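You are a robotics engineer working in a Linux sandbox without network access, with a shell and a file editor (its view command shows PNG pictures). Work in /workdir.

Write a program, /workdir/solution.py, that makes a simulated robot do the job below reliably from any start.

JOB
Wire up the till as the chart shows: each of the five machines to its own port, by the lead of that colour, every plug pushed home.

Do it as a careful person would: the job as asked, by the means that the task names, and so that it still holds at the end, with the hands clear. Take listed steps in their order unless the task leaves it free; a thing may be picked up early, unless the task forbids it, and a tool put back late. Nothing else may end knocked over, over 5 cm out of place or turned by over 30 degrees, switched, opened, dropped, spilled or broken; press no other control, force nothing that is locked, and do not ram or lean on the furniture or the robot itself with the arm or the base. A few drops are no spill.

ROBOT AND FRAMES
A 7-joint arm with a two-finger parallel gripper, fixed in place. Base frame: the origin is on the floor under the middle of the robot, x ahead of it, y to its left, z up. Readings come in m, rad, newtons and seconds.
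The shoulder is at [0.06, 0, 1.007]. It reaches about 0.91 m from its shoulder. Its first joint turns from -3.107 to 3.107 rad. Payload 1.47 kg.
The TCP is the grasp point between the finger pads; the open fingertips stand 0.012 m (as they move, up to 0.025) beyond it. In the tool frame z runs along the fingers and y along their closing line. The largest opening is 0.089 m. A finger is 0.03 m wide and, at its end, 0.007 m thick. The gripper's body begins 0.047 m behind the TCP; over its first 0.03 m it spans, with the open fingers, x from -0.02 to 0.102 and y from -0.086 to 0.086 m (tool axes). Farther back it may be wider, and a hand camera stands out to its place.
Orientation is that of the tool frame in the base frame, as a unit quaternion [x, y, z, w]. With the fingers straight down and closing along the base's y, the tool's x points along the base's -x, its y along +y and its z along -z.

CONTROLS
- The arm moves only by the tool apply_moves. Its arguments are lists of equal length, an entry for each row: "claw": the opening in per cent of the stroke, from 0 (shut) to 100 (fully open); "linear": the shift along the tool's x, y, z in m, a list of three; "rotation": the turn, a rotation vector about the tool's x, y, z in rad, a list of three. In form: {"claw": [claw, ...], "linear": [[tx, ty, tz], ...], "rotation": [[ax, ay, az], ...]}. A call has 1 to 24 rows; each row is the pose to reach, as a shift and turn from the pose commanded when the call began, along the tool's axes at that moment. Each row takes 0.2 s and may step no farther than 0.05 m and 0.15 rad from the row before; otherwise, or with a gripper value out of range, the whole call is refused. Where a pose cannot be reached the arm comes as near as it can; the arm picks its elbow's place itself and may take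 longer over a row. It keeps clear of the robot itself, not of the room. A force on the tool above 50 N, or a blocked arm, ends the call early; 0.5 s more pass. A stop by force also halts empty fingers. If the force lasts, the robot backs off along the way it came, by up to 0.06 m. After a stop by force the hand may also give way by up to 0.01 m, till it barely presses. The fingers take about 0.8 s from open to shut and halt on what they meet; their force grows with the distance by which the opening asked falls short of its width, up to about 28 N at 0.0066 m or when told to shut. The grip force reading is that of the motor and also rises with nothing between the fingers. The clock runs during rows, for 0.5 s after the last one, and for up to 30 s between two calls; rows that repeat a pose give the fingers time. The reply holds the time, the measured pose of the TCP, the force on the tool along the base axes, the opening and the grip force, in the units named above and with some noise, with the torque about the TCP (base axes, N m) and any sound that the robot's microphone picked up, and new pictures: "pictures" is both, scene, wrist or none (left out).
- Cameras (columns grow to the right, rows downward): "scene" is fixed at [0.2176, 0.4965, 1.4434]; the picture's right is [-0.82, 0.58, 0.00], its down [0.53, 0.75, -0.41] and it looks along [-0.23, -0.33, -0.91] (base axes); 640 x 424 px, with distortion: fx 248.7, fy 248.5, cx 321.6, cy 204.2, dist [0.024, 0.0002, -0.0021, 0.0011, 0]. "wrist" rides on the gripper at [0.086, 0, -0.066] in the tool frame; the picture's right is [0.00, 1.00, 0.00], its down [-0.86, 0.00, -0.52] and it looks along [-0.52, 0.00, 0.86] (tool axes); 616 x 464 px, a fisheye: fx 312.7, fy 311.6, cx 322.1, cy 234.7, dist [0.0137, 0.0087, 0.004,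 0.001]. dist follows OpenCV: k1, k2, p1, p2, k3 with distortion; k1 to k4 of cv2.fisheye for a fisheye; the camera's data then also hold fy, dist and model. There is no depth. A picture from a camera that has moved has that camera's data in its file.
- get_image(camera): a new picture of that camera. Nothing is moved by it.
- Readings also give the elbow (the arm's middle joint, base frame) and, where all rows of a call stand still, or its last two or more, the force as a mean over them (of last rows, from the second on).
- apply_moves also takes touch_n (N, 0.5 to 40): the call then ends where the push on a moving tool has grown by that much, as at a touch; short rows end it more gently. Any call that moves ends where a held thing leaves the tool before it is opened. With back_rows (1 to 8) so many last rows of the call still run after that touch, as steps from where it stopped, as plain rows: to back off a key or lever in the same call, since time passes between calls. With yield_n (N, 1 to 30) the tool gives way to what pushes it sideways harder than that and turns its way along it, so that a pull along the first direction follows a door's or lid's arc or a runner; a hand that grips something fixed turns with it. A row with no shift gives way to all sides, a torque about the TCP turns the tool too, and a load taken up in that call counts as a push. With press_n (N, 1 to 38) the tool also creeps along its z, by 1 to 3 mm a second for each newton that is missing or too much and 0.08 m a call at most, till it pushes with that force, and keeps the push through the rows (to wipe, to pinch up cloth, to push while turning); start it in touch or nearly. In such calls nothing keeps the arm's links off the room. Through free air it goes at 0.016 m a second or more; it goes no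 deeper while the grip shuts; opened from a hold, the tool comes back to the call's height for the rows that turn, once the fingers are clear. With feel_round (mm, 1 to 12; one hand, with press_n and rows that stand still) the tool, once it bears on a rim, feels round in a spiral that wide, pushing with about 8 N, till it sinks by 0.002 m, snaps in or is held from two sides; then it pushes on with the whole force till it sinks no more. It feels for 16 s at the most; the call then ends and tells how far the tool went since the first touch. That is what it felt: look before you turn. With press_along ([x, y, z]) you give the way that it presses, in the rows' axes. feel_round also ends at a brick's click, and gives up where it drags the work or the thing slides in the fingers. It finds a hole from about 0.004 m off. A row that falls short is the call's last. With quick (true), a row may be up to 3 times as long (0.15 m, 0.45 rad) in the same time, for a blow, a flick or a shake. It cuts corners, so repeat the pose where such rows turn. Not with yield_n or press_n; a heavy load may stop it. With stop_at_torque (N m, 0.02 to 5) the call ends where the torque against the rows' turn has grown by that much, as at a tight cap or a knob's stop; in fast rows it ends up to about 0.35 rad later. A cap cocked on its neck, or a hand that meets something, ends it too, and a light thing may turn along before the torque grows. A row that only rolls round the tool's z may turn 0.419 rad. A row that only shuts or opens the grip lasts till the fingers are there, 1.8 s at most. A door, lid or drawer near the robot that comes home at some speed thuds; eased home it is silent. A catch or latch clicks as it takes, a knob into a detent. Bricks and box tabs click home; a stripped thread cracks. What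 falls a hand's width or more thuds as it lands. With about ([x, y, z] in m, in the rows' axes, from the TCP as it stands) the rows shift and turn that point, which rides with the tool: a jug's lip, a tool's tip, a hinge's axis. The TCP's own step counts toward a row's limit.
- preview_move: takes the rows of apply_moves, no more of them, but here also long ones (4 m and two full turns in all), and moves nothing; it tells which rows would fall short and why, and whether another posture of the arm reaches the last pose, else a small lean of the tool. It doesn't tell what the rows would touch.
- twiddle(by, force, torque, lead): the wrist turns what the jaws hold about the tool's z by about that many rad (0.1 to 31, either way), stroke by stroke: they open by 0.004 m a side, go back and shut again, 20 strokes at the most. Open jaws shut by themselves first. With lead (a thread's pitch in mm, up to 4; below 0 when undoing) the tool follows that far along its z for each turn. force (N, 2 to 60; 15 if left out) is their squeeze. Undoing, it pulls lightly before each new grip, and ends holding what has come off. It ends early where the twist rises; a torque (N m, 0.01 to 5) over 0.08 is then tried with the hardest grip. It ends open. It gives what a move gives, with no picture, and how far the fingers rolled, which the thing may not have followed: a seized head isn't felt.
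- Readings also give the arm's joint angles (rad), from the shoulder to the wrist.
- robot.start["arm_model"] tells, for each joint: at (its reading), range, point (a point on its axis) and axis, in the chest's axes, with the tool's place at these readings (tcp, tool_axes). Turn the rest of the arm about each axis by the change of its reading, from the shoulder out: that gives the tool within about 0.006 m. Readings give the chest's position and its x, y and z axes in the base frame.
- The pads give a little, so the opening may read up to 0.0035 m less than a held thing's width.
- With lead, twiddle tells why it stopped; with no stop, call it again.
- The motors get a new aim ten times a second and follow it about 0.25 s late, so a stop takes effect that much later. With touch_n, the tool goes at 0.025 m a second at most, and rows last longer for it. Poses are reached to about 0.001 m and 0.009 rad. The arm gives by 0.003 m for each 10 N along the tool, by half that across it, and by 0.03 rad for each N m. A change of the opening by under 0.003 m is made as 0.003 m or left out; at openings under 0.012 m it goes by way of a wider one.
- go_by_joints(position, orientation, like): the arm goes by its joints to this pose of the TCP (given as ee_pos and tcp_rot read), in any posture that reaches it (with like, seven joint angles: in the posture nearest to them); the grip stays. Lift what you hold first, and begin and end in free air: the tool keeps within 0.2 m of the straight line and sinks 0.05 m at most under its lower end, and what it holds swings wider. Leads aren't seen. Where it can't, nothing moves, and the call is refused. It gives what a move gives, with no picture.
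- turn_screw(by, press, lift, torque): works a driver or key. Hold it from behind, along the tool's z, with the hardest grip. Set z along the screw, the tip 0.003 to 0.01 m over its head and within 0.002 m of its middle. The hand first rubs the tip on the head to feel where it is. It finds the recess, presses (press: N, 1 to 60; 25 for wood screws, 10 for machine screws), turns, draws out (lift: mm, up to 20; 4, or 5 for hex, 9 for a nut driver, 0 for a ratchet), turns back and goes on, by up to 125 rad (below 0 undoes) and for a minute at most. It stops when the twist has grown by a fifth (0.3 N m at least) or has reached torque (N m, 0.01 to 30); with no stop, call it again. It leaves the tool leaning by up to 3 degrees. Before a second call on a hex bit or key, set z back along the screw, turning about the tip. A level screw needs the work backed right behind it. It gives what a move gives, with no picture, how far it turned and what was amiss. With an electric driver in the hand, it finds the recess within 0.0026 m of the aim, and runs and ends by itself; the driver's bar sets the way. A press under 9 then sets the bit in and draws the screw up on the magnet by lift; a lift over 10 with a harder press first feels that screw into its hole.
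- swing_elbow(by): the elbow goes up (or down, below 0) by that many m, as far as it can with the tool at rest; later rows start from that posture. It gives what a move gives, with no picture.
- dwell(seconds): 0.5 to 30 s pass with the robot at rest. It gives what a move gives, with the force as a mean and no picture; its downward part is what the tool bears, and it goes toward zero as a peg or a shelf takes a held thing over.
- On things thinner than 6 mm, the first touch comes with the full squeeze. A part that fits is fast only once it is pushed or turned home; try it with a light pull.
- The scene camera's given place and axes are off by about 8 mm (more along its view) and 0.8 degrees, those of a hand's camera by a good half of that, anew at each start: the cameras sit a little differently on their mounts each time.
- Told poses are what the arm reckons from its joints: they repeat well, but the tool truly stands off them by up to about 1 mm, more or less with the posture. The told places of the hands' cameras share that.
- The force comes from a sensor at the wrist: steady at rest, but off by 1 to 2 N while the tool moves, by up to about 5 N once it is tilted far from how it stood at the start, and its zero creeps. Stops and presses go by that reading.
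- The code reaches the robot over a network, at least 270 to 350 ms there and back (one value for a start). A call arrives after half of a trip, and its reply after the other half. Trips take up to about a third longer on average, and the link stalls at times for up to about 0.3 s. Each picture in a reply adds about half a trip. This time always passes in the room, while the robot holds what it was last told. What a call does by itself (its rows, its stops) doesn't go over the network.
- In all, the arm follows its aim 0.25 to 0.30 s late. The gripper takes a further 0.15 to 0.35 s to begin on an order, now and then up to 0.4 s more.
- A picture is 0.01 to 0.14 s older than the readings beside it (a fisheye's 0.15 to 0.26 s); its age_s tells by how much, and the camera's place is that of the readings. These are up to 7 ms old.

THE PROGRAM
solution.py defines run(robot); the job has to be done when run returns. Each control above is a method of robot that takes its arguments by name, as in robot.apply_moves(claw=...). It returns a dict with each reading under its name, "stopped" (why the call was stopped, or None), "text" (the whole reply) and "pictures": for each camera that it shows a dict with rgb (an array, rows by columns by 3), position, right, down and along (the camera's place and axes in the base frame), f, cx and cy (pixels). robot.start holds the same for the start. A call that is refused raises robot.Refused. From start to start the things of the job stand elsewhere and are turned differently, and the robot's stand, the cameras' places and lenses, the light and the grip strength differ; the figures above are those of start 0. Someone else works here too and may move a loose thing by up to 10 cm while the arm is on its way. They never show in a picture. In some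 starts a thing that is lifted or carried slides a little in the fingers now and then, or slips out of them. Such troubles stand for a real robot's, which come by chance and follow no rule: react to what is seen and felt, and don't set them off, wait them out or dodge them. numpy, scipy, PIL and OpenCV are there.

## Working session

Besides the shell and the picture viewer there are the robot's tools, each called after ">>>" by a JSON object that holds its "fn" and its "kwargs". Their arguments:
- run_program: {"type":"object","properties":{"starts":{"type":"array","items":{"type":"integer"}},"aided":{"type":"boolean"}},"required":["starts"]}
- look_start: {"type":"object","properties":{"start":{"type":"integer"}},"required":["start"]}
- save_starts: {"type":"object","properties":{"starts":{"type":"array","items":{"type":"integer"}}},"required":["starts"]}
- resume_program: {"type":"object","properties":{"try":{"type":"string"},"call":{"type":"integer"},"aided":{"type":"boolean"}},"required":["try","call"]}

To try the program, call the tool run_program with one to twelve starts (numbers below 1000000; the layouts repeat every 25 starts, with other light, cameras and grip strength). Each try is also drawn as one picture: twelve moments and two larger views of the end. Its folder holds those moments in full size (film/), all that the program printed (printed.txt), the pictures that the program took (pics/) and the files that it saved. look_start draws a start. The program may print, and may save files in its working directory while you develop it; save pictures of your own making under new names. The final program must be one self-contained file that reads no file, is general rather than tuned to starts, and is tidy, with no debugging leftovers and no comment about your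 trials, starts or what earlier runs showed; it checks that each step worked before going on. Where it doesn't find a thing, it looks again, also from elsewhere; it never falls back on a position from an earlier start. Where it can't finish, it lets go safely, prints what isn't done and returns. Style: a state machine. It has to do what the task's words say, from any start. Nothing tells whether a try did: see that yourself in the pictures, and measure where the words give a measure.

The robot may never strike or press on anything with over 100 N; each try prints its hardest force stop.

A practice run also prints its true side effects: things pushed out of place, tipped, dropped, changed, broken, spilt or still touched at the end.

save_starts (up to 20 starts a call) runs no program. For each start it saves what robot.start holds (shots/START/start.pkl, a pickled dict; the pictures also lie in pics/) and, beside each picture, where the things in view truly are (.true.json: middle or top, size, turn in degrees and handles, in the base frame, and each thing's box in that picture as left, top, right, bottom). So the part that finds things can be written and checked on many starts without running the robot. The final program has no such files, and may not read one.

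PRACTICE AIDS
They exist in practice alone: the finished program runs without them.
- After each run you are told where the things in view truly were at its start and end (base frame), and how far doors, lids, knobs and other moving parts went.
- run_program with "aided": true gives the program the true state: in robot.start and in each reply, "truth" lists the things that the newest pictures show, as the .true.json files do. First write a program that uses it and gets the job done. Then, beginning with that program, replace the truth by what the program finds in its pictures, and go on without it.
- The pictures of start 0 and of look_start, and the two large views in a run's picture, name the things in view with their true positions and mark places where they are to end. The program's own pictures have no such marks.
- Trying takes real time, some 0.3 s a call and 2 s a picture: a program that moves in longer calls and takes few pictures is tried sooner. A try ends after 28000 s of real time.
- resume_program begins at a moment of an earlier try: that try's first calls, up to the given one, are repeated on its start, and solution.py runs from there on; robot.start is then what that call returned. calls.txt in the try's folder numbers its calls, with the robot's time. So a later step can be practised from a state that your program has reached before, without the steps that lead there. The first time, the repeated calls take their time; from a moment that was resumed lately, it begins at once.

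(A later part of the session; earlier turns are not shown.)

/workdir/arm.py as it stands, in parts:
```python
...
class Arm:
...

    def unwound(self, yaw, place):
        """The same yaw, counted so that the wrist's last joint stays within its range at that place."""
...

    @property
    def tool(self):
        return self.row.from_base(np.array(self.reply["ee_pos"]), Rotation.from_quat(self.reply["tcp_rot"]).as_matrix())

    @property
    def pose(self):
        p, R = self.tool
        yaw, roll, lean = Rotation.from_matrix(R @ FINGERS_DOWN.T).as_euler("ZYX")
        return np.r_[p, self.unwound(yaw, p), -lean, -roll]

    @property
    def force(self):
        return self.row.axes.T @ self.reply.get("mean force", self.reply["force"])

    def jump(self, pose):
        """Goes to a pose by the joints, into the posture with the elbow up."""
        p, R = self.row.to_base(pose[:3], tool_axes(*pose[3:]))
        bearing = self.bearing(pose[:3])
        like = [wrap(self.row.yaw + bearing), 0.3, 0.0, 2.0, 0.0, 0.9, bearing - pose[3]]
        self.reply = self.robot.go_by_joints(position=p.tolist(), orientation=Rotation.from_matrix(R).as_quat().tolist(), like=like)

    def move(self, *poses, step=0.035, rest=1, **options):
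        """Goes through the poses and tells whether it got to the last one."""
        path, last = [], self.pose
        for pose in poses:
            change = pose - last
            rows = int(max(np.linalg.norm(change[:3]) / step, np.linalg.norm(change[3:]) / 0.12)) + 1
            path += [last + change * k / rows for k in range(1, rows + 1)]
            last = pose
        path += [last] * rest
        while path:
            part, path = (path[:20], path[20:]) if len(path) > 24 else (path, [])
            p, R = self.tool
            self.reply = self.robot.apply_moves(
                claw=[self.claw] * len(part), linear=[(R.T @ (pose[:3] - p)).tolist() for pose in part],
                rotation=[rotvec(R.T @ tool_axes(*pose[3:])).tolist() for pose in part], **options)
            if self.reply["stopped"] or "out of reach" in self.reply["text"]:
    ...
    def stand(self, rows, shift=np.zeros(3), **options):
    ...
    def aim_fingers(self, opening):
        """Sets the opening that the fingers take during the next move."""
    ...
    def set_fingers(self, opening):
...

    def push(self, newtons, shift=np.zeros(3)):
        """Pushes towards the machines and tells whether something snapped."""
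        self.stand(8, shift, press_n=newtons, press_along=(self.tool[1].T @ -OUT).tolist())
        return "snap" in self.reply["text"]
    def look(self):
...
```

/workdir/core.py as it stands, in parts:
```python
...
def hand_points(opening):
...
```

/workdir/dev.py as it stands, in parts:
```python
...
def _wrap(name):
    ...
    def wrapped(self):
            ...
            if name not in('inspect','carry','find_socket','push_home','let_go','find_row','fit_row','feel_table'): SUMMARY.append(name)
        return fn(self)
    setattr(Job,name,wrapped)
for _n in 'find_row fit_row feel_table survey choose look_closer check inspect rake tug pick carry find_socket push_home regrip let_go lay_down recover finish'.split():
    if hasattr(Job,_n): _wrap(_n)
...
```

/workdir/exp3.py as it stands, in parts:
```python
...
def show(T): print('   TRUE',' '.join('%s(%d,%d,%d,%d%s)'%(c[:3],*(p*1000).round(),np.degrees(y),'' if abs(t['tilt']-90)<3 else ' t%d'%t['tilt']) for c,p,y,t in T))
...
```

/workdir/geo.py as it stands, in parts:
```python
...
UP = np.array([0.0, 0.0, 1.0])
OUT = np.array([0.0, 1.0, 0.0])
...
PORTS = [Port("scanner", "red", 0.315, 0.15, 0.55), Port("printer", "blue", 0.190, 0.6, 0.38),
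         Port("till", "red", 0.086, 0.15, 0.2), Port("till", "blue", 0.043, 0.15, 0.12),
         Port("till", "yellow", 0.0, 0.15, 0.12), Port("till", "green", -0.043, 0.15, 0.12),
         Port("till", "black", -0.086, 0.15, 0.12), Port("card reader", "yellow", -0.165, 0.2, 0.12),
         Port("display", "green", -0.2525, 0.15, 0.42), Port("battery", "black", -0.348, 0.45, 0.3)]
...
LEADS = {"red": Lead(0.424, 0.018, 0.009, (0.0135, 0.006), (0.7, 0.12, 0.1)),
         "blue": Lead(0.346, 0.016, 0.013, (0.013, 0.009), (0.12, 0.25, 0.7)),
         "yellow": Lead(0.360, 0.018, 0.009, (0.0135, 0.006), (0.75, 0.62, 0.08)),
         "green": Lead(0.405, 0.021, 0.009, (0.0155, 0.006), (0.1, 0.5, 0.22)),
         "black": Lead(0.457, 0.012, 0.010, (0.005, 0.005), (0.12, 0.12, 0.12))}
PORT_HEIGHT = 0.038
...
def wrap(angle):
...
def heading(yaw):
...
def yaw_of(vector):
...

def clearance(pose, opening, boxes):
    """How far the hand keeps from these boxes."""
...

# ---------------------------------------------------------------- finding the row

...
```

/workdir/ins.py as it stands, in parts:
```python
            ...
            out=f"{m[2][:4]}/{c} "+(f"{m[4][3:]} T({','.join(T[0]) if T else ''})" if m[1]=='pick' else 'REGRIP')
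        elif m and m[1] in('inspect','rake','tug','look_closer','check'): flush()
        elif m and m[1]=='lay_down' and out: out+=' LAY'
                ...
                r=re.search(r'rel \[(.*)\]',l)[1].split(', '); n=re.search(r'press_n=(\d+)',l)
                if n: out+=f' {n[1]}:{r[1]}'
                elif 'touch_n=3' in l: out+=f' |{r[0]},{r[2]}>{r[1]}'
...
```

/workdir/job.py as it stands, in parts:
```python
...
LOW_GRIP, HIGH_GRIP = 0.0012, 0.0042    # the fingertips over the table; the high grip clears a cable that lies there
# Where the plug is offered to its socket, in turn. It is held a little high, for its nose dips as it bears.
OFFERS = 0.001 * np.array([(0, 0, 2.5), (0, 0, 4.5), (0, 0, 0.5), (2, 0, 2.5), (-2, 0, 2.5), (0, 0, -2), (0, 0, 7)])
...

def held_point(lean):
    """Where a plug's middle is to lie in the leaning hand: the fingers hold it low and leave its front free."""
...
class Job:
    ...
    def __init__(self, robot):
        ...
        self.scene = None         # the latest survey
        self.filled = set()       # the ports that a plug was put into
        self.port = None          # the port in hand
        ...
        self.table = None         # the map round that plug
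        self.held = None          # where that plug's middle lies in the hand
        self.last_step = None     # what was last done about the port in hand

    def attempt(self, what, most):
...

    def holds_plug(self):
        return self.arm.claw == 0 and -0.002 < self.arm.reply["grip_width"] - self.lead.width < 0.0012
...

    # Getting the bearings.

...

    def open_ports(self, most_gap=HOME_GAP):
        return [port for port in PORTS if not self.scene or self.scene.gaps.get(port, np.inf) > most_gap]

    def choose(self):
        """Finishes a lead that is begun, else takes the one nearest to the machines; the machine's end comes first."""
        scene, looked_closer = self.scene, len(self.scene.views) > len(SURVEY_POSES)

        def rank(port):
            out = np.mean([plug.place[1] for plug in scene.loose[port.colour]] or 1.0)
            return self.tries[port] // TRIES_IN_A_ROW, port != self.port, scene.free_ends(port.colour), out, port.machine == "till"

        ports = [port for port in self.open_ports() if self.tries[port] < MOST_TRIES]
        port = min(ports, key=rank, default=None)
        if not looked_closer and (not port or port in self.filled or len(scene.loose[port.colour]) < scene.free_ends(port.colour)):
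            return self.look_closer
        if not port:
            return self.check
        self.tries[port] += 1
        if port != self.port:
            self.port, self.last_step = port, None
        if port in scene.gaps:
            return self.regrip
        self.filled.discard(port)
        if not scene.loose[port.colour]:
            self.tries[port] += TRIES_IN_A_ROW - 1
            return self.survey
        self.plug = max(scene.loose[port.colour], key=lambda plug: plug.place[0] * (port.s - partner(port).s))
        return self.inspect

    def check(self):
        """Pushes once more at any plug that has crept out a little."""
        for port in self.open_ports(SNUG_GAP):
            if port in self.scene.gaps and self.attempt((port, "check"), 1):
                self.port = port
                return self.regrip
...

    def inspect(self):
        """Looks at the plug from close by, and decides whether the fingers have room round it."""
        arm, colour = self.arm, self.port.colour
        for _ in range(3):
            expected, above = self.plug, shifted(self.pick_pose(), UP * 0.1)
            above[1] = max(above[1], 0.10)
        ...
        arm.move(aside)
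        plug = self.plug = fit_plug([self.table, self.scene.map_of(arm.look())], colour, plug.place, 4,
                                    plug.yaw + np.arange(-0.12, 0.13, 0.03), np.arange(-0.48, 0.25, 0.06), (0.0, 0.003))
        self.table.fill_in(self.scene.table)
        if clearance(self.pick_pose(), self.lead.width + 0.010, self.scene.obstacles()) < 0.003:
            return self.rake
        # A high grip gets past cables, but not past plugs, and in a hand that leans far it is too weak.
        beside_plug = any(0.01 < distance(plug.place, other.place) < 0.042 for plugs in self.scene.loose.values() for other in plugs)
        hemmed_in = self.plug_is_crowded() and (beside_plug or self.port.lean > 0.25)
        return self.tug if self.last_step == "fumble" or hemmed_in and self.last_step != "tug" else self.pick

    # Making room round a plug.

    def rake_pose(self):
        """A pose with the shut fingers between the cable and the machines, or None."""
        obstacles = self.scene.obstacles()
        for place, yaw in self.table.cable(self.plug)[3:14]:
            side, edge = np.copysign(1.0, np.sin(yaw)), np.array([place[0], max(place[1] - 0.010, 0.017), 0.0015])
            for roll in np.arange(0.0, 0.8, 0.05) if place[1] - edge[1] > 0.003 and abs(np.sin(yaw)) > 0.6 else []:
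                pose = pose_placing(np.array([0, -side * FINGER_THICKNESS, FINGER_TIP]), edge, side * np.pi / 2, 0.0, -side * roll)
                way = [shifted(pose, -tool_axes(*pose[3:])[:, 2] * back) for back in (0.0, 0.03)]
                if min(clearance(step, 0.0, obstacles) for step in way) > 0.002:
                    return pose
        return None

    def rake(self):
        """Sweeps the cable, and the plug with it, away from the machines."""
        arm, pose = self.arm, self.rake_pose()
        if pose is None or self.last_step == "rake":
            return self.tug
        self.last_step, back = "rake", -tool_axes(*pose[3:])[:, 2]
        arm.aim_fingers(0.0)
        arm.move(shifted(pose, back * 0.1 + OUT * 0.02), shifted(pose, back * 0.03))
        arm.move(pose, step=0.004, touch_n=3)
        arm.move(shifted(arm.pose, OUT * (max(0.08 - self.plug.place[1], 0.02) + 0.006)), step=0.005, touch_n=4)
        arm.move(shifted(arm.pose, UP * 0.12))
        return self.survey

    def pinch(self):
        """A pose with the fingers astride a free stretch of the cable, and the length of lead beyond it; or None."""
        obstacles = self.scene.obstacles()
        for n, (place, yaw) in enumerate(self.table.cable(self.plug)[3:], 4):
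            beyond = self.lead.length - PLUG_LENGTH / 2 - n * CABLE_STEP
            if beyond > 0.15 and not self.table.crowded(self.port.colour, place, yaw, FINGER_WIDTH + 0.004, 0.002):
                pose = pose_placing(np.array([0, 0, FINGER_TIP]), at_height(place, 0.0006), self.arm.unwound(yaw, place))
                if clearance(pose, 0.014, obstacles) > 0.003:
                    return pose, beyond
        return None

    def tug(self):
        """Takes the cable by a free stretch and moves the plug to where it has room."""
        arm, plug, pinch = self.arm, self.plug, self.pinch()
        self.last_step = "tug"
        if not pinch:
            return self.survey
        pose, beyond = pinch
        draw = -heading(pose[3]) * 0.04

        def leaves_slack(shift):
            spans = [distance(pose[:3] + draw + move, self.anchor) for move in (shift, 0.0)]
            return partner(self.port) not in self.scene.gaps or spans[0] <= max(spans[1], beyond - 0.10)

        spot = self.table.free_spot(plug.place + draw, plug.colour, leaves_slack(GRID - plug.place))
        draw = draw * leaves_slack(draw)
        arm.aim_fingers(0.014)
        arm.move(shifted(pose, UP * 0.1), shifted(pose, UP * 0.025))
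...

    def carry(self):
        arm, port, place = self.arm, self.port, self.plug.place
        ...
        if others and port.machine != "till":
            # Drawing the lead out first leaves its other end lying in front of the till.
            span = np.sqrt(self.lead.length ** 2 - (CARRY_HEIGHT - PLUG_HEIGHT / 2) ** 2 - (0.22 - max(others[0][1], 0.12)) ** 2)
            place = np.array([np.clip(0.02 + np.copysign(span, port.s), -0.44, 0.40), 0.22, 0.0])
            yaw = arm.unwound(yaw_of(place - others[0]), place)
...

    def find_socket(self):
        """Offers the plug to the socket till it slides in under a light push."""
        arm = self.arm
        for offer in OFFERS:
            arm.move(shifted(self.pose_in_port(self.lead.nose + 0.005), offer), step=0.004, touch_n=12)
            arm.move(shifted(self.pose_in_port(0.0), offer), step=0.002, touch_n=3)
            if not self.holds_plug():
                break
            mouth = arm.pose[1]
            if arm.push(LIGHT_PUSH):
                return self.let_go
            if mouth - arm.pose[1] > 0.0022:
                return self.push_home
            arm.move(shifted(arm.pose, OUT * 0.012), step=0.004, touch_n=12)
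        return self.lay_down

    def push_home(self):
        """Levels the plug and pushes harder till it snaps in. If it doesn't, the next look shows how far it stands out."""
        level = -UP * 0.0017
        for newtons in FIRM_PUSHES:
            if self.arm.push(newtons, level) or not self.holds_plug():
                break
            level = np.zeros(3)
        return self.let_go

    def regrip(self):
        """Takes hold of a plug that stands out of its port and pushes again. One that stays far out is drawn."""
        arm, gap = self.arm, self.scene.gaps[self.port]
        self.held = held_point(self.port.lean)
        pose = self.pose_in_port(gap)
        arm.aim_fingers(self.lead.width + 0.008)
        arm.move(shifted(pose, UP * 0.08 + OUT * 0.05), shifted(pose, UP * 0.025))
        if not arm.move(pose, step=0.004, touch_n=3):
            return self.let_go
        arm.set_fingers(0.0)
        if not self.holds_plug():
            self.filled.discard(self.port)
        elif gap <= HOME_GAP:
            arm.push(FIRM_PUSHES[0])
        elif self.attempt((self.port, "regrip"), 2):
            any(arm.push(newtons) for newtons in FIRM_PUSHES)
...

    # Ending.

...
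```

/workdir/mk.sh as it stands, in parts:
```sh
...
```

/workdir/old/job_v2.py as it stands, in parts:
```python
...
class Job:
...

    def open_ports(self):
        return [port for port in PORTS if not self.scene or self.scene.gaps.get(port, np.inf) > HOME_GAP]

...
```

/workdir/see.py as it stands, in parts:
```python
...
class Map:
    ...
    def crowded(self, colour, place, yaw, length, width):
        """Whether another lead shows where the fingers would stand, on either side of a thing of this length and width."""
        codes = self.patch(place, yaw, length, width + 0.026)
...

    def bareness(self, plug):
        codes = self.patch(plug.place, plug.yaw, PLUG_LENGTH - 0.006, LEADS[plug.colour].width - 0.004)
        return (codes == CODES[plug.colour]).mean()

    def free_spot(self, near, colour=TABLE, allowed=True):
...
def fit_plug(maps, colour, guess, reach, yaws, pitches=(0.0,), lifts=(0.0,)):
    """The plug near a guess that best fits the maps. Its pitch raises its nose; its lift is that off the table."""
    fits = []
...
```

View /workdir/v/a.png

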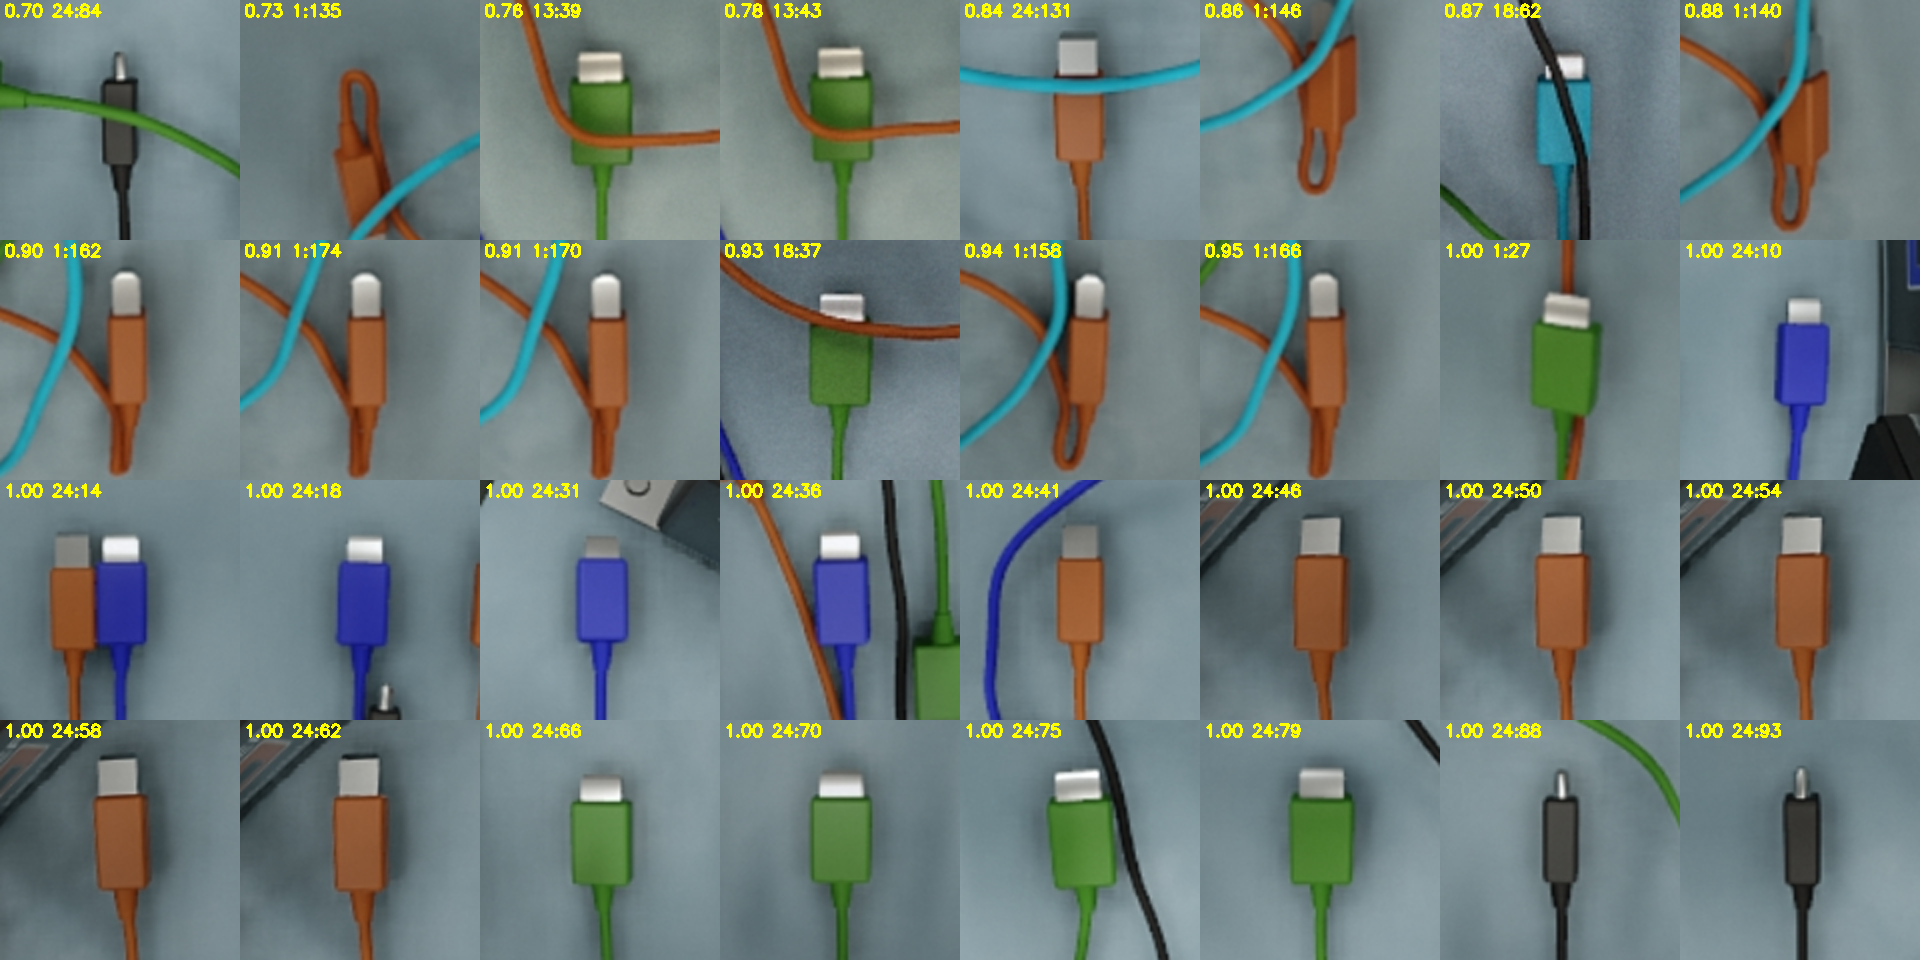

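```bash
cd /workdir && python - <<'E'
s=open('see.py').read()
s=s.replace('''    def bareness(self, plug):
        codes = self.patch(plug.place, plug.yaw, PLUG_LENGTH - 0.006, LEADS[plug.colour].width - 0.004)
        return (codes == CODES[plug.colour]).mean()
''','''    def hidden(self, plug):
        """Whether a part of a plug's top doesn't show."""
        codes = self.patch(plug.place, plug.yaw, PLUG_LENGTH - 0.006, LEADS[plug.colour].width - 0.004)
        return (codes == CODES[plug.colour]).mean() < 0.96
''')
s=s.replace('''"""Whether another lead shows where the fingers would stand, on either side of a thing of this length and width."""''','''"""Whether another lead shows where the fingers would stand round a thing of this length and width."""''')
s=s.replace('''    """The plug near a guess that best fits the maps. Its pitch raises its nose; its lift is that off the table."""''','''    """The plug near a guess that best fits the maps; in doubt it lies flat. Pitch raises its nose, lift all of it."""''')
open('see.py','w').write(s)

g=open('geo.py').read()
old=g[g.index('def clearance('):g.index('# ---------------------------------------------------------------- finding the row')]
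new='''def hand_points(pose, opening):
    """Points all over the hand."""
    shares = np.linspace(0, 1, 7)[:, None, None]
    i, j = np.triu_indices(8, 1)
    points = np.concatenate([(part[i] * shares + part[j] * (1 - shares)).reshape(-1, 3) for part in hand_parts(opening)])
    return pose[:3] + points @ tool_axes(*pose[3:]).T


def clearance(pose, opening, boxes):
    """How far the hand keeps from these boxes."""
    points, boxes = hand_points(pose, opening)[:, None], np.array(boxes)
    return np.maximum(boxes[:, 0::2] - points, points - boxes[:, 1::2]).max(2).min()


def raised(pose, opening, height):
    """The pose, raised where need be so that the hand keeps this high over the table."""
    return shifted(pose, UP * max(height - hand_points(pose, opening)[:, 2].min(), 0.0))


'''
g=g.replace(old,new); open('geo.py','w').write(g)

j=open('job.py').read()
def rep(a,b,cnt=1):
    global j
    assert j.count(a)>=1,a
    j=j.replace(a,b)
def between(a,b,new):
    global j
    i=j.index(a); k=j.index(b,i); j=j[:i]+new+j[k:]
between('# Where the plug is offered','def held_point','''MOST_LEAN = 0.55
# Where the plug is offered to its socket, in turn.
OFFERS = 0.001 * np.array([(0, 0, 1), (0, 0, -1.5), (0, 0, 3.5), (2.5, 0, 1), (-2.5, 0, 1), (0, 0, -4), (0, 0, 6)])
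LIGHT_PUSH = 10
# The firm pushes: newtons, and how much higher the hand is held. Going up and down rocks a tilted plug straight.
FIRM_PUSHES = [(18, 0.0005), (20, 0.003), (22, -0.001), (26, 0.002), (29, 0.004)]
SNUG_GAP, HOME_GAP = 0.0012, 0.003
TRIES_IN_A_ROW, MOST_TRIES = 7, 21
Pinch = namedtuple("Pinch", "pose opening behind")


''')
rep('''        self.held = None          # where that plug's middle lies in the hand
        self.last_step = None     # what was last done about the port in hand
''','''        self.lean = None          # how far the hand leans to hold that plug
        self.held = None          # where that plug's middle lies in the hand
        self.steps = []           # what has been done about the port in hand
''')
between('    def holds_plug(self):','    # Getting the bearings.','''    @property
    def opening(self):
        return self.lead.width + 0.010

    def holds(self, width):
        return self.arm.claw == 0 and -0.002 < self.arm.reply["grip_width"] - width < 0.0012

    def holds_plug(self):
        return self.holds(self.lead.width)

    def last_steps(self, *steps):
        return tuple(self.steps[-len(steps):]) == steps

    def pose_holding(self, place, yaw, roll=0.0):
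        return pose_placing(self.held, place, yaw, self.lean, roll)

    def pose_in_air(self, place, yaw):
        return self.pose_holding(at_height(place, CARRY_HEIGHT), yaw)

    def pose_in_port(self, gap):
        return self.pose_holding(port_place(self.port) + OUT * (PLUG_LENGTH / 2 + gap), 0.0)

    def plug_is_crowded(self):
        return self.table.crowded(self.plug.colour, self.plug.place, self.plug.yaw, 0.044, self.lead.width)

    def pick_pose(self, lean, grip=LOW_GRIP):
        plug = self.plug
        pose = pose_placing(held_point(lean), plug.place, self.arm.unwound(plug.yaw, plug.place), lean + plug.pitch)
        return raised(pose, 0.0, grip)

    def distance_wanted(self):
        """How far from the machines the plug has to lie for the hand to take it, wherever that is along the row."""
        points = hand_points(self.pick_pose(self.port.lean), self.opening)
        return self.plug.place[1] - points[points[:, 2] < 0.14, 1].min() + 0.015

''')
between('    def choose(self):','    def check(self):','''    def choose(self):
        """Finishes a lead that is begun, else takes the one nearest to the machines; the machine's end comes first."""
        scene, looked_closer = self.scene, len(self.scene.views) > len(SURVEY_POSES)

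        def rank(port):
            out = np.mean([plug.place[1] for plug in scene.loose[port.colour]] or 1.0)
            return self.tries[port] // TRIES_IN_A_ROW, port != self.port, scene.free_ends(port.colour), out

        ports = [port for port in self.open_ports() if self.tries[port] < MOST_TRIES]
        port = min((port for port in ports if port.machine != "till" or partner(port) not in ports), key=rank, default=None)
        if not looked_closer and (not port or port in self.filled or len(scene.loose[port.colour]) < scene.free_ends(port.colour)):
            return self.look_closer
        if not port:
            return self.check
        self.tries[port] += 1
        if port != self.port:
            self.port, self.steps = port, []
        if port in scene.gaps:
            return self.regrip
        self.filled.discard(port)
        if not scene.loose[port.colour]:
            return self.put_off
        self.plug = max(scene.loose[port.colour], key=lambda plug: plug.place[0] * (port.s - partner(port).s))
        return self.inspect

    def put_off(self):
        """Leaves this port till the other leads have had their turn."""
        self.tries[self.port] += -self.tries[self.port] % TRIES_IN_A_ROW
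        return self.survey

''')
rep("shifted(self.pick_pose(), UP * 0.1)","shifted(self.pick_pose(self.port.lean), UP * 0.1)")
rep('''        """Looks at the plug from close by, and decides whether the fingers have room round it."""''','''        """Looks at the plug from close by."""''')
between('''        plug = self.plug = fit_plug(''','    def rake_pose(self):','''        self.plug = fit_plug([self.table, self.scene.map_of(arm.look())], colour, plug.place, 4,
                             plug.yaw + np.arange(-0.12, 0.13, 0.03), np.arange(-0.48, 0.25, 0.06), (0.0, 0.003))
        self.table.fill_in(self.scene.table)
        return self.judge_room

    def judge_room(self):
        """Decides whether the hand can take the plug where it lies, or how to make room first."""
        plug, pinch = self.plug, self.pinch()
        leans = [lean for lean in np.arange(self.port.lean, MOST_LEAN + 0.01, 0.14)
                 if clearance(self.pick_pose(lean), self.opening, self.scene.obstacles()) > 0.003]
        if not leans:
            can_rake = self.rake_pose() is not None and not self.last_steps("rake", "rake", "rake")
            return self.tug if pinch and (pinch.behind < 0.07 or not can_rake) else self.rake if can_rake else self.put_off
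        self.lean = leans[0]
        # A high grip gets past a cable beside the plug, but in a hand that leans far it is too weak.
        beside_plug = any(0.01 < distance(plug.place, other.place) < 0.042 for plugs in self.scene.loose.values() for other in plugs)
        hemmed_in = self.plug_is_crowded() and (beside_plug or self.table.hidden(plug) or self.lean > 0.25)
        if pinch and (self.last_steps("fumble") or hemmed_in and not self.last_steps("tug", "tug")):
            return self.tug
        return self.put_off if self.last_steps("fumble", "fumble") else self.pick

    # Making room round a plug.

''')
between('    def rake(self):','    def carry(self):','''    def rake(self):
        """Sweeps the cable, and the plug with it, away from the machines."""
        arm, pose = self.arm, self.rake_pose()
        back = -tool_axes(*pose[3:])[:, 2]
        self.steps.append("rake")
        arm.aim_fingers(0.0)
        arm.move(shifted(pose, back * 0.1 + OUT * 0.02), shifted(pose, back * 0.03))
        arm.move(pose, step=0.004, touch_n=3)
        arm.move(shifted(arm.pose, OUT * (max(self.distance_wanted() - self.plug.place[1], 0.02) + 0.012)), step=0.005, touch_n=4)
        arm.move(shifted(arm.pose, UP * 0.12))
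        return self.survey

    def pinch(self):
        """Where the fingers have room to take the lead, as near to the plug as may be; or None."""
        plug, lead, obstacles = self.plug, self.lead, self.scene.obstacles()
        spots = [(place, yaw, 0.003, PLUG_LENGTH / 2 + n * CABLE_STEP) for n, (place, yaw) in enumerate(self.table.cable(plug)[3:], 4)]
        if not self.last_steps("fumble") and not self.table.hidden(plug):
            nose = (PLUG_LENGTH + FINGER_WIDTH) / 2 + 0.002
            spots.insert(6, (plug.place + heading(plug.yaw) * nose, plug.yaw, lead.socket[0] - 0.002, -nose))
            spots.insert(0, (plug.place, plug.yaw, lead.width, 0.0))
        for place, yaw, width, behind in spots:
            if behind < lead.length - 0.15 and not self.table.crowded(plug.colour, place, yaw, FINGER_WIDTH + 0.004, width):
                pose = pose_placing(np.array([0, 0, FINGER_TIP]), at_height(place, 0.0006), self.arm.unwound(yaw, place))
                if clearance(pose, width + 0.010, obstacles) > 0.003:
                    return Pinch(pose, width + 0.010, behind)
        return None

    def tug(self):
        """Pinches the lead and moves the plug to where it has room. Drawing the cable back first frees a covered plug."""
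        arm, plug, (pose, opening, behind) = self.arm, self.plug, self.pinch()
        draw = -heading(pose[3]) * 0.04 * (behind > 0)
        self.steps.append("tug")

        def leaves_slack(shift):
            spans = [distance(pose[:3] + move, self.anchor) for move in (shift, 0.0)]
            return partner(self.port) not in self.scene.gaps or spans[0] <= max(spans[1], self.lead.length - behind - 0.10)

        spot = self.table.free_spot(plug.place + draw, plug.colour, leaves_slack(GRID - plug.place) & (GRID[..., 1] > self.distance_wanted()))
        draw = draw * leaves_slack(draw)
        arm.aim_fingers(opening)
        arm.move(shifted(pose, UP * 0.1), shifted(pose, UP * 0.025))
        arm.move(pose, step=0.004, touch_n=3)
        arm.set_fingers(0.0)
        if arm.reply["grip_width"] > 0.001:
            end = shifted(pose, at_height(spot - plug.place, 0.0))
            way = [shifted(pose, draw + UP * 0.003), shifted(pose, draw + UP * 0.025), shifted(end, UP * 0.025)]
            arm.move(*[step for step in way if clearance(step, opening, self.scene.obstacles()) > 0.002] or [pose], touch_n=4)
            arm.move(shifted(arm.pose, -UP * (arm.pose[2] - pose[2] - 0.002)), step=0.004, touch_n=3)
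        arm.set_fingers(opening)
        arm.move(shifted(arm.pose, UP * 0.1))
        return self.survey

    # Taking a plug to its port.

    def pick(self):
        arm, pose = self.arm, self.pick_pose(self.lean, HIGH_GRIP if self.plug_is_crowded() else LOW_GRIP)
        arm.aim_fingers(self.opening)
        arm.move(shifted(pose, UP * 0.1), shifted(pose, UP * 0.025))
        arm.move(pose, step=0.004, touch_n=3)
        if arm.pose[2] < self.pick_pose(self.lean)[2] + 0.005 and distance(arm.pose, pose) < 0.003:
            arm.set_fingers(0.0)
            if self.holds_plug() or self.holds(PLUG_HEIGHT):
                p, R = arm.tool
                self.held = R.T @ (self.plug.place - p) * [1, 0, 1]
                self.steps.append("pick")
                return self.carry if self.holds_plug() else self.lay_down
            arm.set_fingers(self.opening)
        self.steps.append("fumble")
        arm.move(shifted(pose, UP * 0.1))
        return self.survey

''')
rep('''            # Drawing the lead out first leaves its other end lying in front of the till.''','''            # Drawing the lead out first leaves its other end lying before its port, not behind other leads.''')
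rep("np.clip(0.02 + np.copysign(span, port.s), -0.44, 0.40)","np.clip(partner(port).s + np.copysign(span, port.s), -0.44, 0.40)")
between('    def find_socket(self):','    # Ending.','''    def find_socket(self):
        """Offers the plug to the socket till it slides in under a light push."""
        arm = self.arm
        for offer in OFFERS:
            arm.move(shifted(self.pose_in_port(self.lead.nose + 0.005), offer), step=0.004, touch_n=12)
            arm.move(shifted(self.pose_in_port(0.0), offer), step=0.002, touch_n=3)
            if not self.holds_plug():
                break
            mouth = arm.pose
            if arm.push(LIGHT_PUSH, mouth):
                return self.let_go
            if mouth[1] - arm.pose[1] > 0.0015:
                return self.push_home
            arm.move(shifted(arm.pose, OUT * 0.012), step=0.004, touch_n=12)
        return self.lay_down

    def push_home(self):
        """Pushes harder till the plug snaps in."""
        arm, line = self.arm, self.arm.pose
        line[2] = max(line[2], self.pose_in_port(0.0)[2] + OFFERS[0, 2])
        for newtons, rise in FIRM_PUSHES:
            if arm.push(newtons, shifted(line, UP * rise)):
                return self.let_go
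            if not self.holds_plug():
                break
        return self.draw_out

    def regrip(self):
        """Takes hold of a plug that stands out of its port, to push again."""
        arm, gap = self.arm, self.scene.gaps[self.port]
        self.lean, self.held = self.port.lean, held_point(self.port.lean)
        pose = self.pose_in_port(gap)
        arm.aim_fingers(self.lead.width + 0.008)
        arm.move(shifted(pose, UP * 0.08 + OUT * 0.05), shifted(pose, UP * 0.025))
        if not arm.move(pose, step=0.004, touch_n=3):
            return self.let_go
        arm.set_fingers(0.0)
        if not self.holds_plug():
            self.filled.discard(self.port)
        elif gap > HOME_GAP:
            return self.push_home
        else:
            arm.push(FIRM_PUSHES[0][0], shifted(pose, UP * 0.001))
        return self.let_go

    def draw_out(self):
        """Takes a plug that didn't snap out of its port, to begin afresh."""
        self.filled.discard(self.port)
        self.arm.move(self.pose_in_port(self.lead.nose + 0.012), step=0.004, touch_n=25)
        return self.lay_down

    def let_go(self):
        arm = self.arm
        if self.holds_plug():
            self.filled.add(self.port)
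        arm.set_fingers(self.lead.width + 0.008)
        arm.move(shifted(arm.pose, UP * 0.02 + OUT * 0.004), shifted(arm.pose, UP * 0.06 + OUT * 0.03))
        return self.survey

    def lay_down(self):
        """Lays a held plug on a free spot, with its lead drawn out behind it. One that lay on its side is rolled over."""
        arm, rolls = self.arm, []
        if self.holds(PLUG_HEIGHT) and not self.holds_plug():
            self.tries["roll"] += 1
            rolls = [0.9, -0.9] if self.tries["roll"] % 2 else [-0.9, 0.9]
        if arm.reply["grip_width"] > 0.008:
            here, slack = arm.pose, self.lead.length - distance(GRID, self.anchor)
            spot = self.scene.table.free_spot(here, self.port.colour, (slack > 0.09) & (slack < 0.16))
            yaw = arm.unwound(yaw_of(spot - self.anchor), spot)
            poses = [raised(self.pose_holding(at_height(spot, PLUG_HEIGHT / 2), yaw, roll), self.opening, 0.002) for roll in rolls + [0.0]]
            pose = next((pose for pose in poses if clearance(pose, self.opening, self.scene.obstacles()) > 0.005), poses[-1])
            if arm.move(self.pose_in_air(here[:3] + OUT * 0.02, here[3]), self.pose_in_air(spot, yaw), touch_n=6):
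                arm.move(shifted(pose, UP * 0.03))
            arm.move(shifted(arm.pose, UP * (pose[2] - arm.pose[2])), step=0.004, touch_n=3)
        arm.set_fingers(self.opening)
        arm.move(shifted(arm.pose, -tool_axes(*arm.pose[3:])[:, 2] * 0.03 + UP * 0.01), shifted(arm.pose, UP * 0.09 + OUT * 0.02))
        return self.survey

''')
open('job.py','w').write(j)
a=open('arm.py').read()
a=a.replace('''    def push(self, newtons, shift=np.zeros(3)):
        """Pushes towards the machines and tells whether something snapped."""
        self.stand(8, shift, press_n''','''    def push(self, newtons, line):
        """Pushes towards the machines along the line through a place, and tells whether something snapped."""
        self.stand(8, (line - self.pose)[:3] * [1, 0, 1], press_n''')
open('arm.py','w').write(a)
d=open('dev.py').read()
d=d.replace("inspect rake tug pick","inspect put_off draw_out rake tug pick")
open('dev.py','w').write(d)
E
grep -n "last_step\b\|self.port.lean" job.py
```

```text
95:        points = hand_points(self.pick_pose(self.port.lean), self.opening)
217:            expected, above = self.plug, shifted(self.pick_pose(self.port.lean), UP * 0.1)
239:        leans = [lean for lean in np.arange(self.port.lean, MOST_LEAN + 0.01, 0.14)
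386:        self.lean, self.held = self.port.lean, held_point(self.port.lean)
```

```bash
cd /workdir && python - <<'E'
j=open('job.py').read()
def rep(a,b):
    global j
    assert j.count(a)==1,(a,j.count(a))
    j=j.replace(a,b)
rep("TRIES_IN_A_ROW, MOST_TRIES = 7, 21","TRIES_IN_A_ROW, MOST_TRIES = 7, 28")
rep('''        port = min((port for port in ports if port.machine != "till" or partner(port) not in ports), key=rank, default=None)
''','''        waiting = [partner(port) for port in ports if port.machine != "till" and self.tries[port] < MOST_TRIES / 2]
        port = min((port for port in ports if port not in waiting), key=rank, default=None)
''')
rep('''            return self.tug if pinch and (pinch.behind < 0.07 or not can_rake) else self.rake if can_rake else self.put_off
''','''            if can_rake and (not pinch or pinch.behind > 0.07 or self.last_steps("tug", "tug")):
                return self.rake
            return self.tug if pinch else self.put_off
''')
rep('''        if arm.reply["grip_width"] > 0.008:''','''        if arm.reply["grip_width"] > 0.001:''')
rep('''        self.filled.discard(self.port)
        self.arm.move(self.pose_in_port''','''        self.arm.move(self.pose_in_port''')
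rep('''        if self.holds_plug():
            self.filled.add(self.port)
        arm.set_fingers(self.lead.width + 0.008)''','''        arm.set_fingers(self.lead.width + 0.008)''')
rep('''        arm = self.arm
        for offer in OFFERS:''','''        arm = self.arm
        self.filled.add(self.port)
        for offer in OFFERS:''')
rep("# the ports that a plug was put into","# the ports that a plug may be in")
open('job.py','w').write(j)
d=open('dev.py').read()
d=d.replace('''        return fn(self)
    setattr''','''        if INJECT and name=='pick' and self.steps.count('pick')==0:
            self._inj=RNG.choice(5,p=[.3,.2,.25,.125,.125]); self.plug=self.plug._replace(pitch=self.plug.pitch+[0,.13,-.13,0,0][self._inj])
        elif name=='pick': self._inj=0
        if INJECT and name=='carry': self.held=self.held+self.arm.tool[1].T@UP*[0,0,0,.002,-.002][self._inj]
        return fn(self)
    setattr''').replace("JOB=[]\n","JOB=[]; INJECT=True; RNG=np.random.default_rng()\n")
open('dev.py','w').write(d)
i=open('ins.py').read()
i=i.replace("if n: out+=f' {n[1]}:{r[1]}'","if n: out+=f' {n[1]}:{r[1]}/{r[2]}'")
i=i.replace("('inspect','rake','tug','look_closer','check')","('inspect','rake','tug','look_closer','check','put_off')")
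open('ins.py','w').write(i)
E
./mk.sh; cat > t8.py <<'E'
import sys
exec(open('geo.py').read()); exec(open('see.py').read())
from show import load,dec
def truth(l,row):
    return [(t['name'][:-5],row.from_base(np.array(t['centre']),np.eye(3))[0],wrap(np.radians(t['yaw']+90)-row.yaw),t) for t in l['truth'] if t['name'].endswith(' plug')]
E={c:[] for c in LEADS}
for st in sys.argv[2:]:
  L=load(sys.argv[1],st); row=Row(*L['row'])
  for i,l in enumerate(L['log']):
    if not('survey' in l['tag'] and i%4<2 or 'closer' in l['tag']): continue
    v=View(dec(l),row,L['mount']); M=Map(v,PORT_HEIGHT)
    for port in PORTS:
        T=[t for t in truth(l,row) if t[0]==port.colour and abs(t[1][0]-port.s)<0.005 and t[1][2]>0.03]
        if T and abs(v.p[0]-port.s)<0.21 and abs(v.p[0]-port.s)<(0.13 if 'closer' in l['tag'] else 1):
            g=M.seat_gap(port); t=T[0][1][1]*1000-15
            if g is None or abs(g*1000-t)>2: print(st,i,port.machine,port.colour,'true %.1f'%t,g and round(g*1000,1))
            if g is not None: E[port.colour].append(g*1000-t)
for c in E: print(c,len(E[c]),np.percentile(E[c],[1,10,50,90,99]).round(1))
E
python t8.py 14 1 24 18 5 | tail -40
```

```text
1096 solution.py
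18 60 battery black true 0.9 -1.2
18 77 till black true 2.9 0.5
red 102 [-1.3 -0.5 -0.1  0.4  0.8]
blue 60 [0.4 0.6 1.1 1.5 1.8]
yellow 85 [-0.9 -0.3  0.2  0.7  1.4]
green 103 [-1.7 -1.4 -0.1  0.3  0.7]
black 78 [-2.2 -1.4 -0.6 -0.1  0.3]
```

```bash
cd /workdir && python - <<'E'
import sys
exec(open('geo.py').read()); exec(open('see.py').read())
from show import load,dec
from mont import mont
L=load(14,18); row=Row(*L['row'])
print(len(L['log']))
for i in list(range(56,len(L['log']))):
    l=L['log'][i]; v=View(dec(l),row,L['mount'])
    T=[(row.from_base(np.array(t['centre']),np.eye(3))[0]*1000,t['yaw'],t['tilt']) for t in l['truth'] if t['name']=='black plug']
    M=Map(v,PORT_HEIGHT) if 'inspect' not in l['tag'] else None
    print(i,l['tag'][:12],[(p.round(1).tolist(),y,t) for p,y,t in T],M and [g and round(g*1000,1) for g in (M.seat_gap(PORTS[6]),M.seat_gap(PORTS[9]))])
E
tail -3 runs/014_start18/printed.txt; python show.py 14 18 2 1.5 76 77
```

```text
79
56 look_over_ta [([17.9, 200.2, 5.2], 42.0, 88), ([-349.2, 15.9, 38.2], -45.0, 87)] [None, None]
57 inspect [([17.9, 200.2, 5.2], 42.0, 88), ([-349.2, 15.9, 38.2], -45.0, 87)] None
58 inspect [([17.9, 200.2, 5.2], 42.0, 88), ([-349.2, 15.9, 38.2], -45.0, 87)] None
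59  [([-88.3, 32.0, 41.2], -44.0, 88), ([-349.2, 15.9, 38.2], -45.0, 88)] [np.float64(-3.5), None]
60 look_over_ta [([-86.9, 15.0, 38.2], -45.0, 87), ([-349.2, 15.9, 38.2], -45.0, 88)] [np.float64(-0.2), np.float64(-1.2)]
61 look_over_ta [([-86.9, 15.0, 38.2], -45.0, 87), ([-349.2, 15.9, 38.2], -45.0, 88)] [np.float64(-0.2), None]
62 inspect [([-86.9, 15.0, 38.2], -45.0, 87), ([-349.2, 15.9, 38.2], -45.0, 88)] None
63 inspect [([-86.9, 15.0, 38.2], -45.0, 87), ([-349.2, 15.9, 38.2], -45.0, 88)] None
64 look_over_ta [([-89.0, 17.2, 37.2], -41.0, 89), ([-347.8, 17.3, 37.2], -48.0, 89)] [np.float64(2.0), np.float64(1.3)]
65 look_over_ta [([-89.0, 17.2, 37.2], -41.0, 89), ([-347.8, 17.3, 37.2], -48.0, 89)] [np.float64(2.1), None]
66 inspect [([-89.0, 17.2, 37.2], -41.0, 89), ([-347.8, 17.3, 37.2], -48.0, 89)] None
67 inspect [([-89.0, 17.2, 37.2], -41.0, 89), ([-347.8, 17.3, 37.2], -48.0, 89)] None
68  [([-88.3, 17.9, 37.2], -42.0, 89), ([-347.8, 17.3, 37.2], -48.0, 89)] [np.float64(4.5), None]
69 look_over_ta [([-88.3, 17.9, 37.2], -42.0, 89), ([-347.8, 17.3, 37.2], -48.0, 89)] [np.float64(1.8), np.float64(0.8)]
70 look_over_ta [([-88.3, 17.9, 37.2], -42.0, 89), ([-347.8, 17.3, 37.2], -48.0, 89)] [np.float64(1.9), None]
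71 inspect [([-88.3, 17.9, 37.2], -42.0, 89), ([-347.8, 17.3, 37.2], -48.0, 89)] None
72 inspect [([-88.3, 17.9, 37.2], -42.0, 89), ([-347.8, 17.3, 37.2], -48.0, 89)] None
73  [([-88.3, 17.9, 37.2], -42.0, 89), ([-347.8, 17.3, 37.2], -48.0, 89)] [np.float64(3.3), None]
74 look_over_ta [([-88.3, 17.9, 37.2], -42.0, 89), ([-347.8, 17.3, 37.2], -48.0, 89)] [np.float64(1.8), None]
75 look_over_ta [([-88.3, 17.9, 37.2], -42.0, 89), ([-347.8, 17.3, 37.2], -48.0, 89)] [np.float64(1.8), np.float64(1.1)]
76 look_closer [([-88.3, 17.9, 37.2], -42.0, 89), ([-347.8, 17.3, 37.2], -48.0, 89)] [np.float64(1.4), np.float64(1.1)]
77 look_closer [([-88.3, 17.9, 37.2], -42.0, 89), ([-347.8, 17.3, 37.2], -48.0, 89)] [np.float64(0.5), None]
78 look_closer [([-88.3, 17.9, 37.2], -42.0, 89), ([-347.8, 17.3, 37.2], -48.0, 89)] [None, None]
All five machines are wired to the till.
| prin/blu rake tug pick | till/blu pick | disp/gre rake pick | till/gre pick | scan/red pick | till/red pick | batt/bla pick | till/bla pick | card/yel pick lay_down pick | till/yel pick look_closer check finish t=677
```

View /workdir/v/a.png

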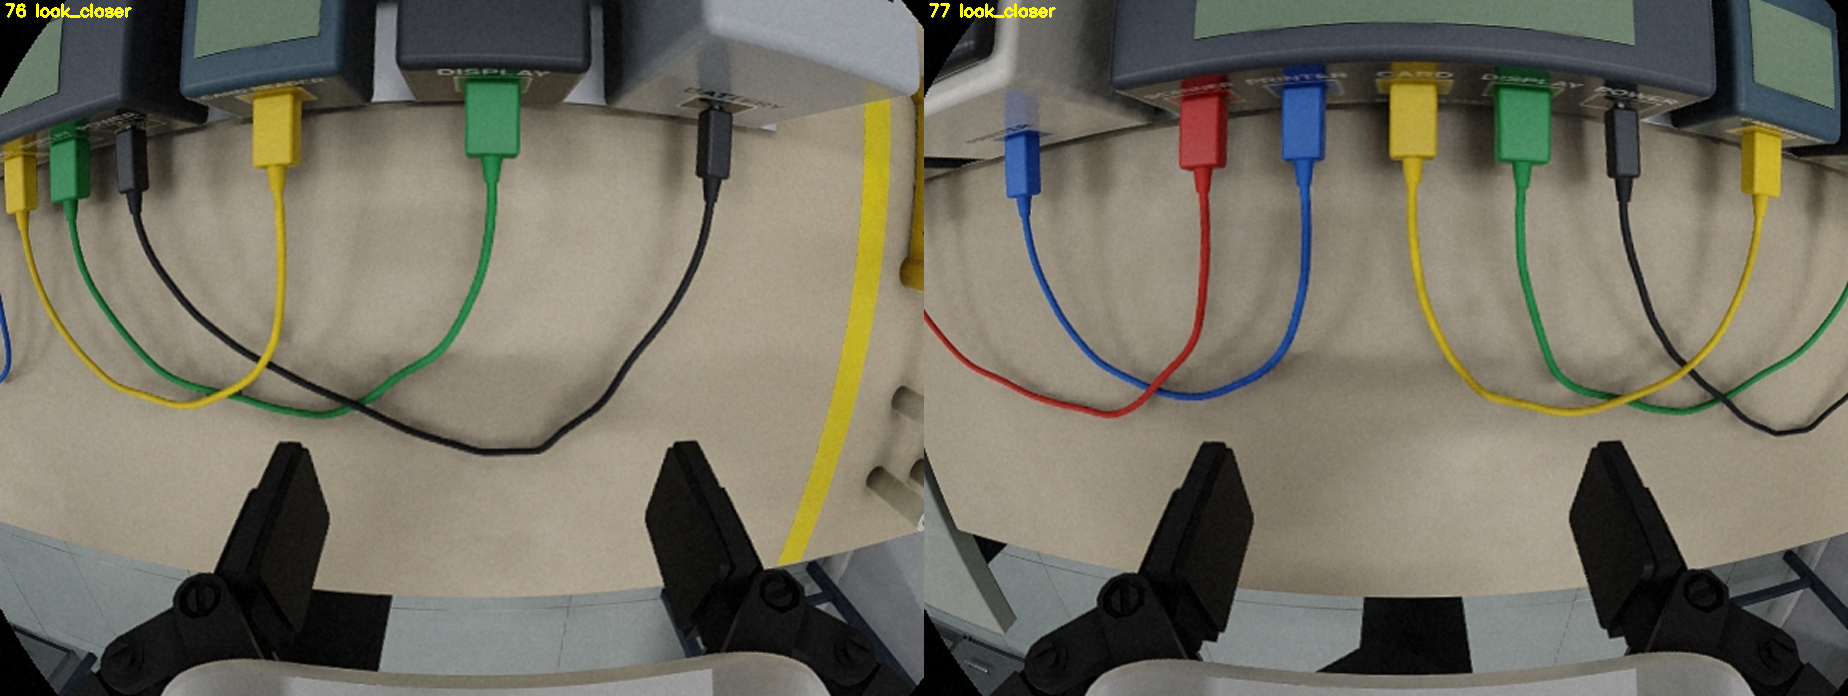

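```bash
cd /workdir && python - <<'E'
j=open('job.py').read()
def rep(a,b):
    global j
    assert j.count(a)==1,(a,j.count(a))
    j=j.replace(a,b)
def between(a,b,new):
    global j
    i=j.index(a); k=j.index(b,i); j=j[:i]+new+j[k:]
rep("SNUG_GAP, HOME_GAP = 0.0012, 0.003","HOME_GAP = 0.003")
rep('''    def open_ports(self, most_gap=HOME_GAP):
        return [port for port in PORTS if not self.scene or self.scene.gaps.get(port, np.inf) > most_gap]''','''    def open_ports(self):
        return [port for port in PORTS if not self.scene or self.scene.gaps.get(port, np.inf) > HOME_GAP]''')
rep('''            return self.check
        self.tries[port] += 1
''','''            return self.finish if self.checked else self.check
        self.tries[port] += 1
        self.checked = False
''')
rep('''what has been done about the port in hand
''','''what has been done about the port in hand
        self.checked = False      # whether all plugs have had their last push
''')
between('    def check(self):','    def inspect(self):','')
between('    def regrip(self):','    def draw_out(self):','''    def grip_in_port(self):
        """Takes hold of the plug that sits in the port, and tells whether that worked."""
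        arm = self.arm
        self.lean, self.held = self.port.lean, held_point(self.port.lean)
        pose = self.pose_in_port(max(self.scene.gaps[self.port], 0.0))
        arm.aim_fingers(self.lead.width + 0.008)
        arm.move(shifted(pose, UP * 0.08 + OUT * 0.05), shifted(pose, UP * 0.025))
        if arm.move(pose, step=0.004, touch_n=3):
            arm.set_fingers(0.0)
        return self.holds_plug()

    def regrip(self):
        """Pushes again at a plug that stands out of its port."""
        return self.push_home if self.grip_in_port() else self.let_go

''')
rep('''    # Ending.

''','''    # Ending.

    def check(self):
        """Gives every plug one more push, since a pull at its cable may have drawn it out by less than the pictures show."""
        for self.port in [port for port in PORTS if port not in self.open_ports()]:
            if self.grip_in_port():
                self.arm.push(LAST_PUSH, shifted(self.arm.pose, UP * 0.001))
            self.let_go()
        self.checked = True
        return self.survey

''')
rep("LIGHT_PUSH = 10","LIGHT_PUSH, LAST_PUSH = 10, 18")
open('job.py','w').write(j)
E
cat > t13.py <<'E'
exec(open('geo.py').read()); exec(open('see.py').read()); exec(open('arm.py').read()); exec(open('job.py').read())
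def pin(port): return pose_placing(held_point(port.lean),port_place(port)+OUT*PLUG_LENGTH/2,0.0,port.lean)
for a,b in zip(PORTS,PORTS[1:]):
    way=[shifted(pin(a),UP*0.02+OUT*0.004),shifted(pin(a),UP*0.06+OUT*0.03),shifted(pin(b),UP*0.08+OUT*0.05),shifted(pin(b),UP*0.025),pin(b)]
    obs=MACHINES+[seated_box(p) for p in PORTS if p not in(a,b)]
    print(a.machine,a.colour,'->',b.colour,[round(1000*min(clearance(p+(q-p)*t,0.028,obs) for t in np.linspace(0,1,12)),1) for p,q in zip(way,way[1:])])
for p in PORTS:
    print(p.machine,p.colour,[(round(l,2),round(1000*clearance(pose_placing(held_point(l),port_place(p)+OUT*0.015,0,l),LEADS[p.colour].width+0.008,MACHINES+[seated_box(q) for q in PORTS if q!=p]),1)) for l in np.arange(p.lean,0.56,0.14)])
E
python t13.py | sed 's/np.float64//g'; ./mk.sh
```

```text
scanner red -> blue [(9.2), (35.2), (5.2), (5.2)]
printer blue -> red [(9.2), (35.2), (5.1), (5.1)]
till red -> blue [(9.1), (35.1), (5.0), (5.0)]
till blue -> yellow [(9.0), (35.0), (5.0), (5.0)]
till yellow -> green [(9.0), (35.0), (5.0), (5.0)]
till green -> black [(9.0), (35.0), (5.0), (5.0)]
till black -> yellow [(9.0), (29.4), (5.0), (5.0)]
card reader yellow -> green [(9.0), (15.3), (5.2), (5.2)]
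display green -> black [(9.2), (35.2), (5.1), (5.1)]
scanner red [((0.55), (5.2))]
printer blue [((0.38), (5.1)), ((0.52), (5.1))]
till red [((0.2), (5.1)), ((0.34), (5.1)), ((0.48), (5.1))]
till blue [((0.12), (5.0)), ((0.26), (5.1)), ((0.4), (5.1)), ((0.54), (5.1))]
till yellow [((0.12), (5.0)), ((0.26), (5.1)), ((0.4), (5.1)), ((0.54), (5.2))]
till green [((0.12), (5.1)), ((0.26), (5.1)), ((0.4), (5.2)), ((0.54), (5.2))]
till black [((0.12), (5.0)), ((0.26), (5.0)), ((0.4), (5.1)), ((0.54), (5.1))]
card reader yellow [((0.12), (5.0)), ((0.26), (5.1)), ((0.4), (5.1)), ((0.54), (5.2))]
display green [((0.42), (5.2)), ((0.56), (5.2))]
battery black [((0.3), (5.0)), ((0.44), (5.1))]
1096 solution.py
```

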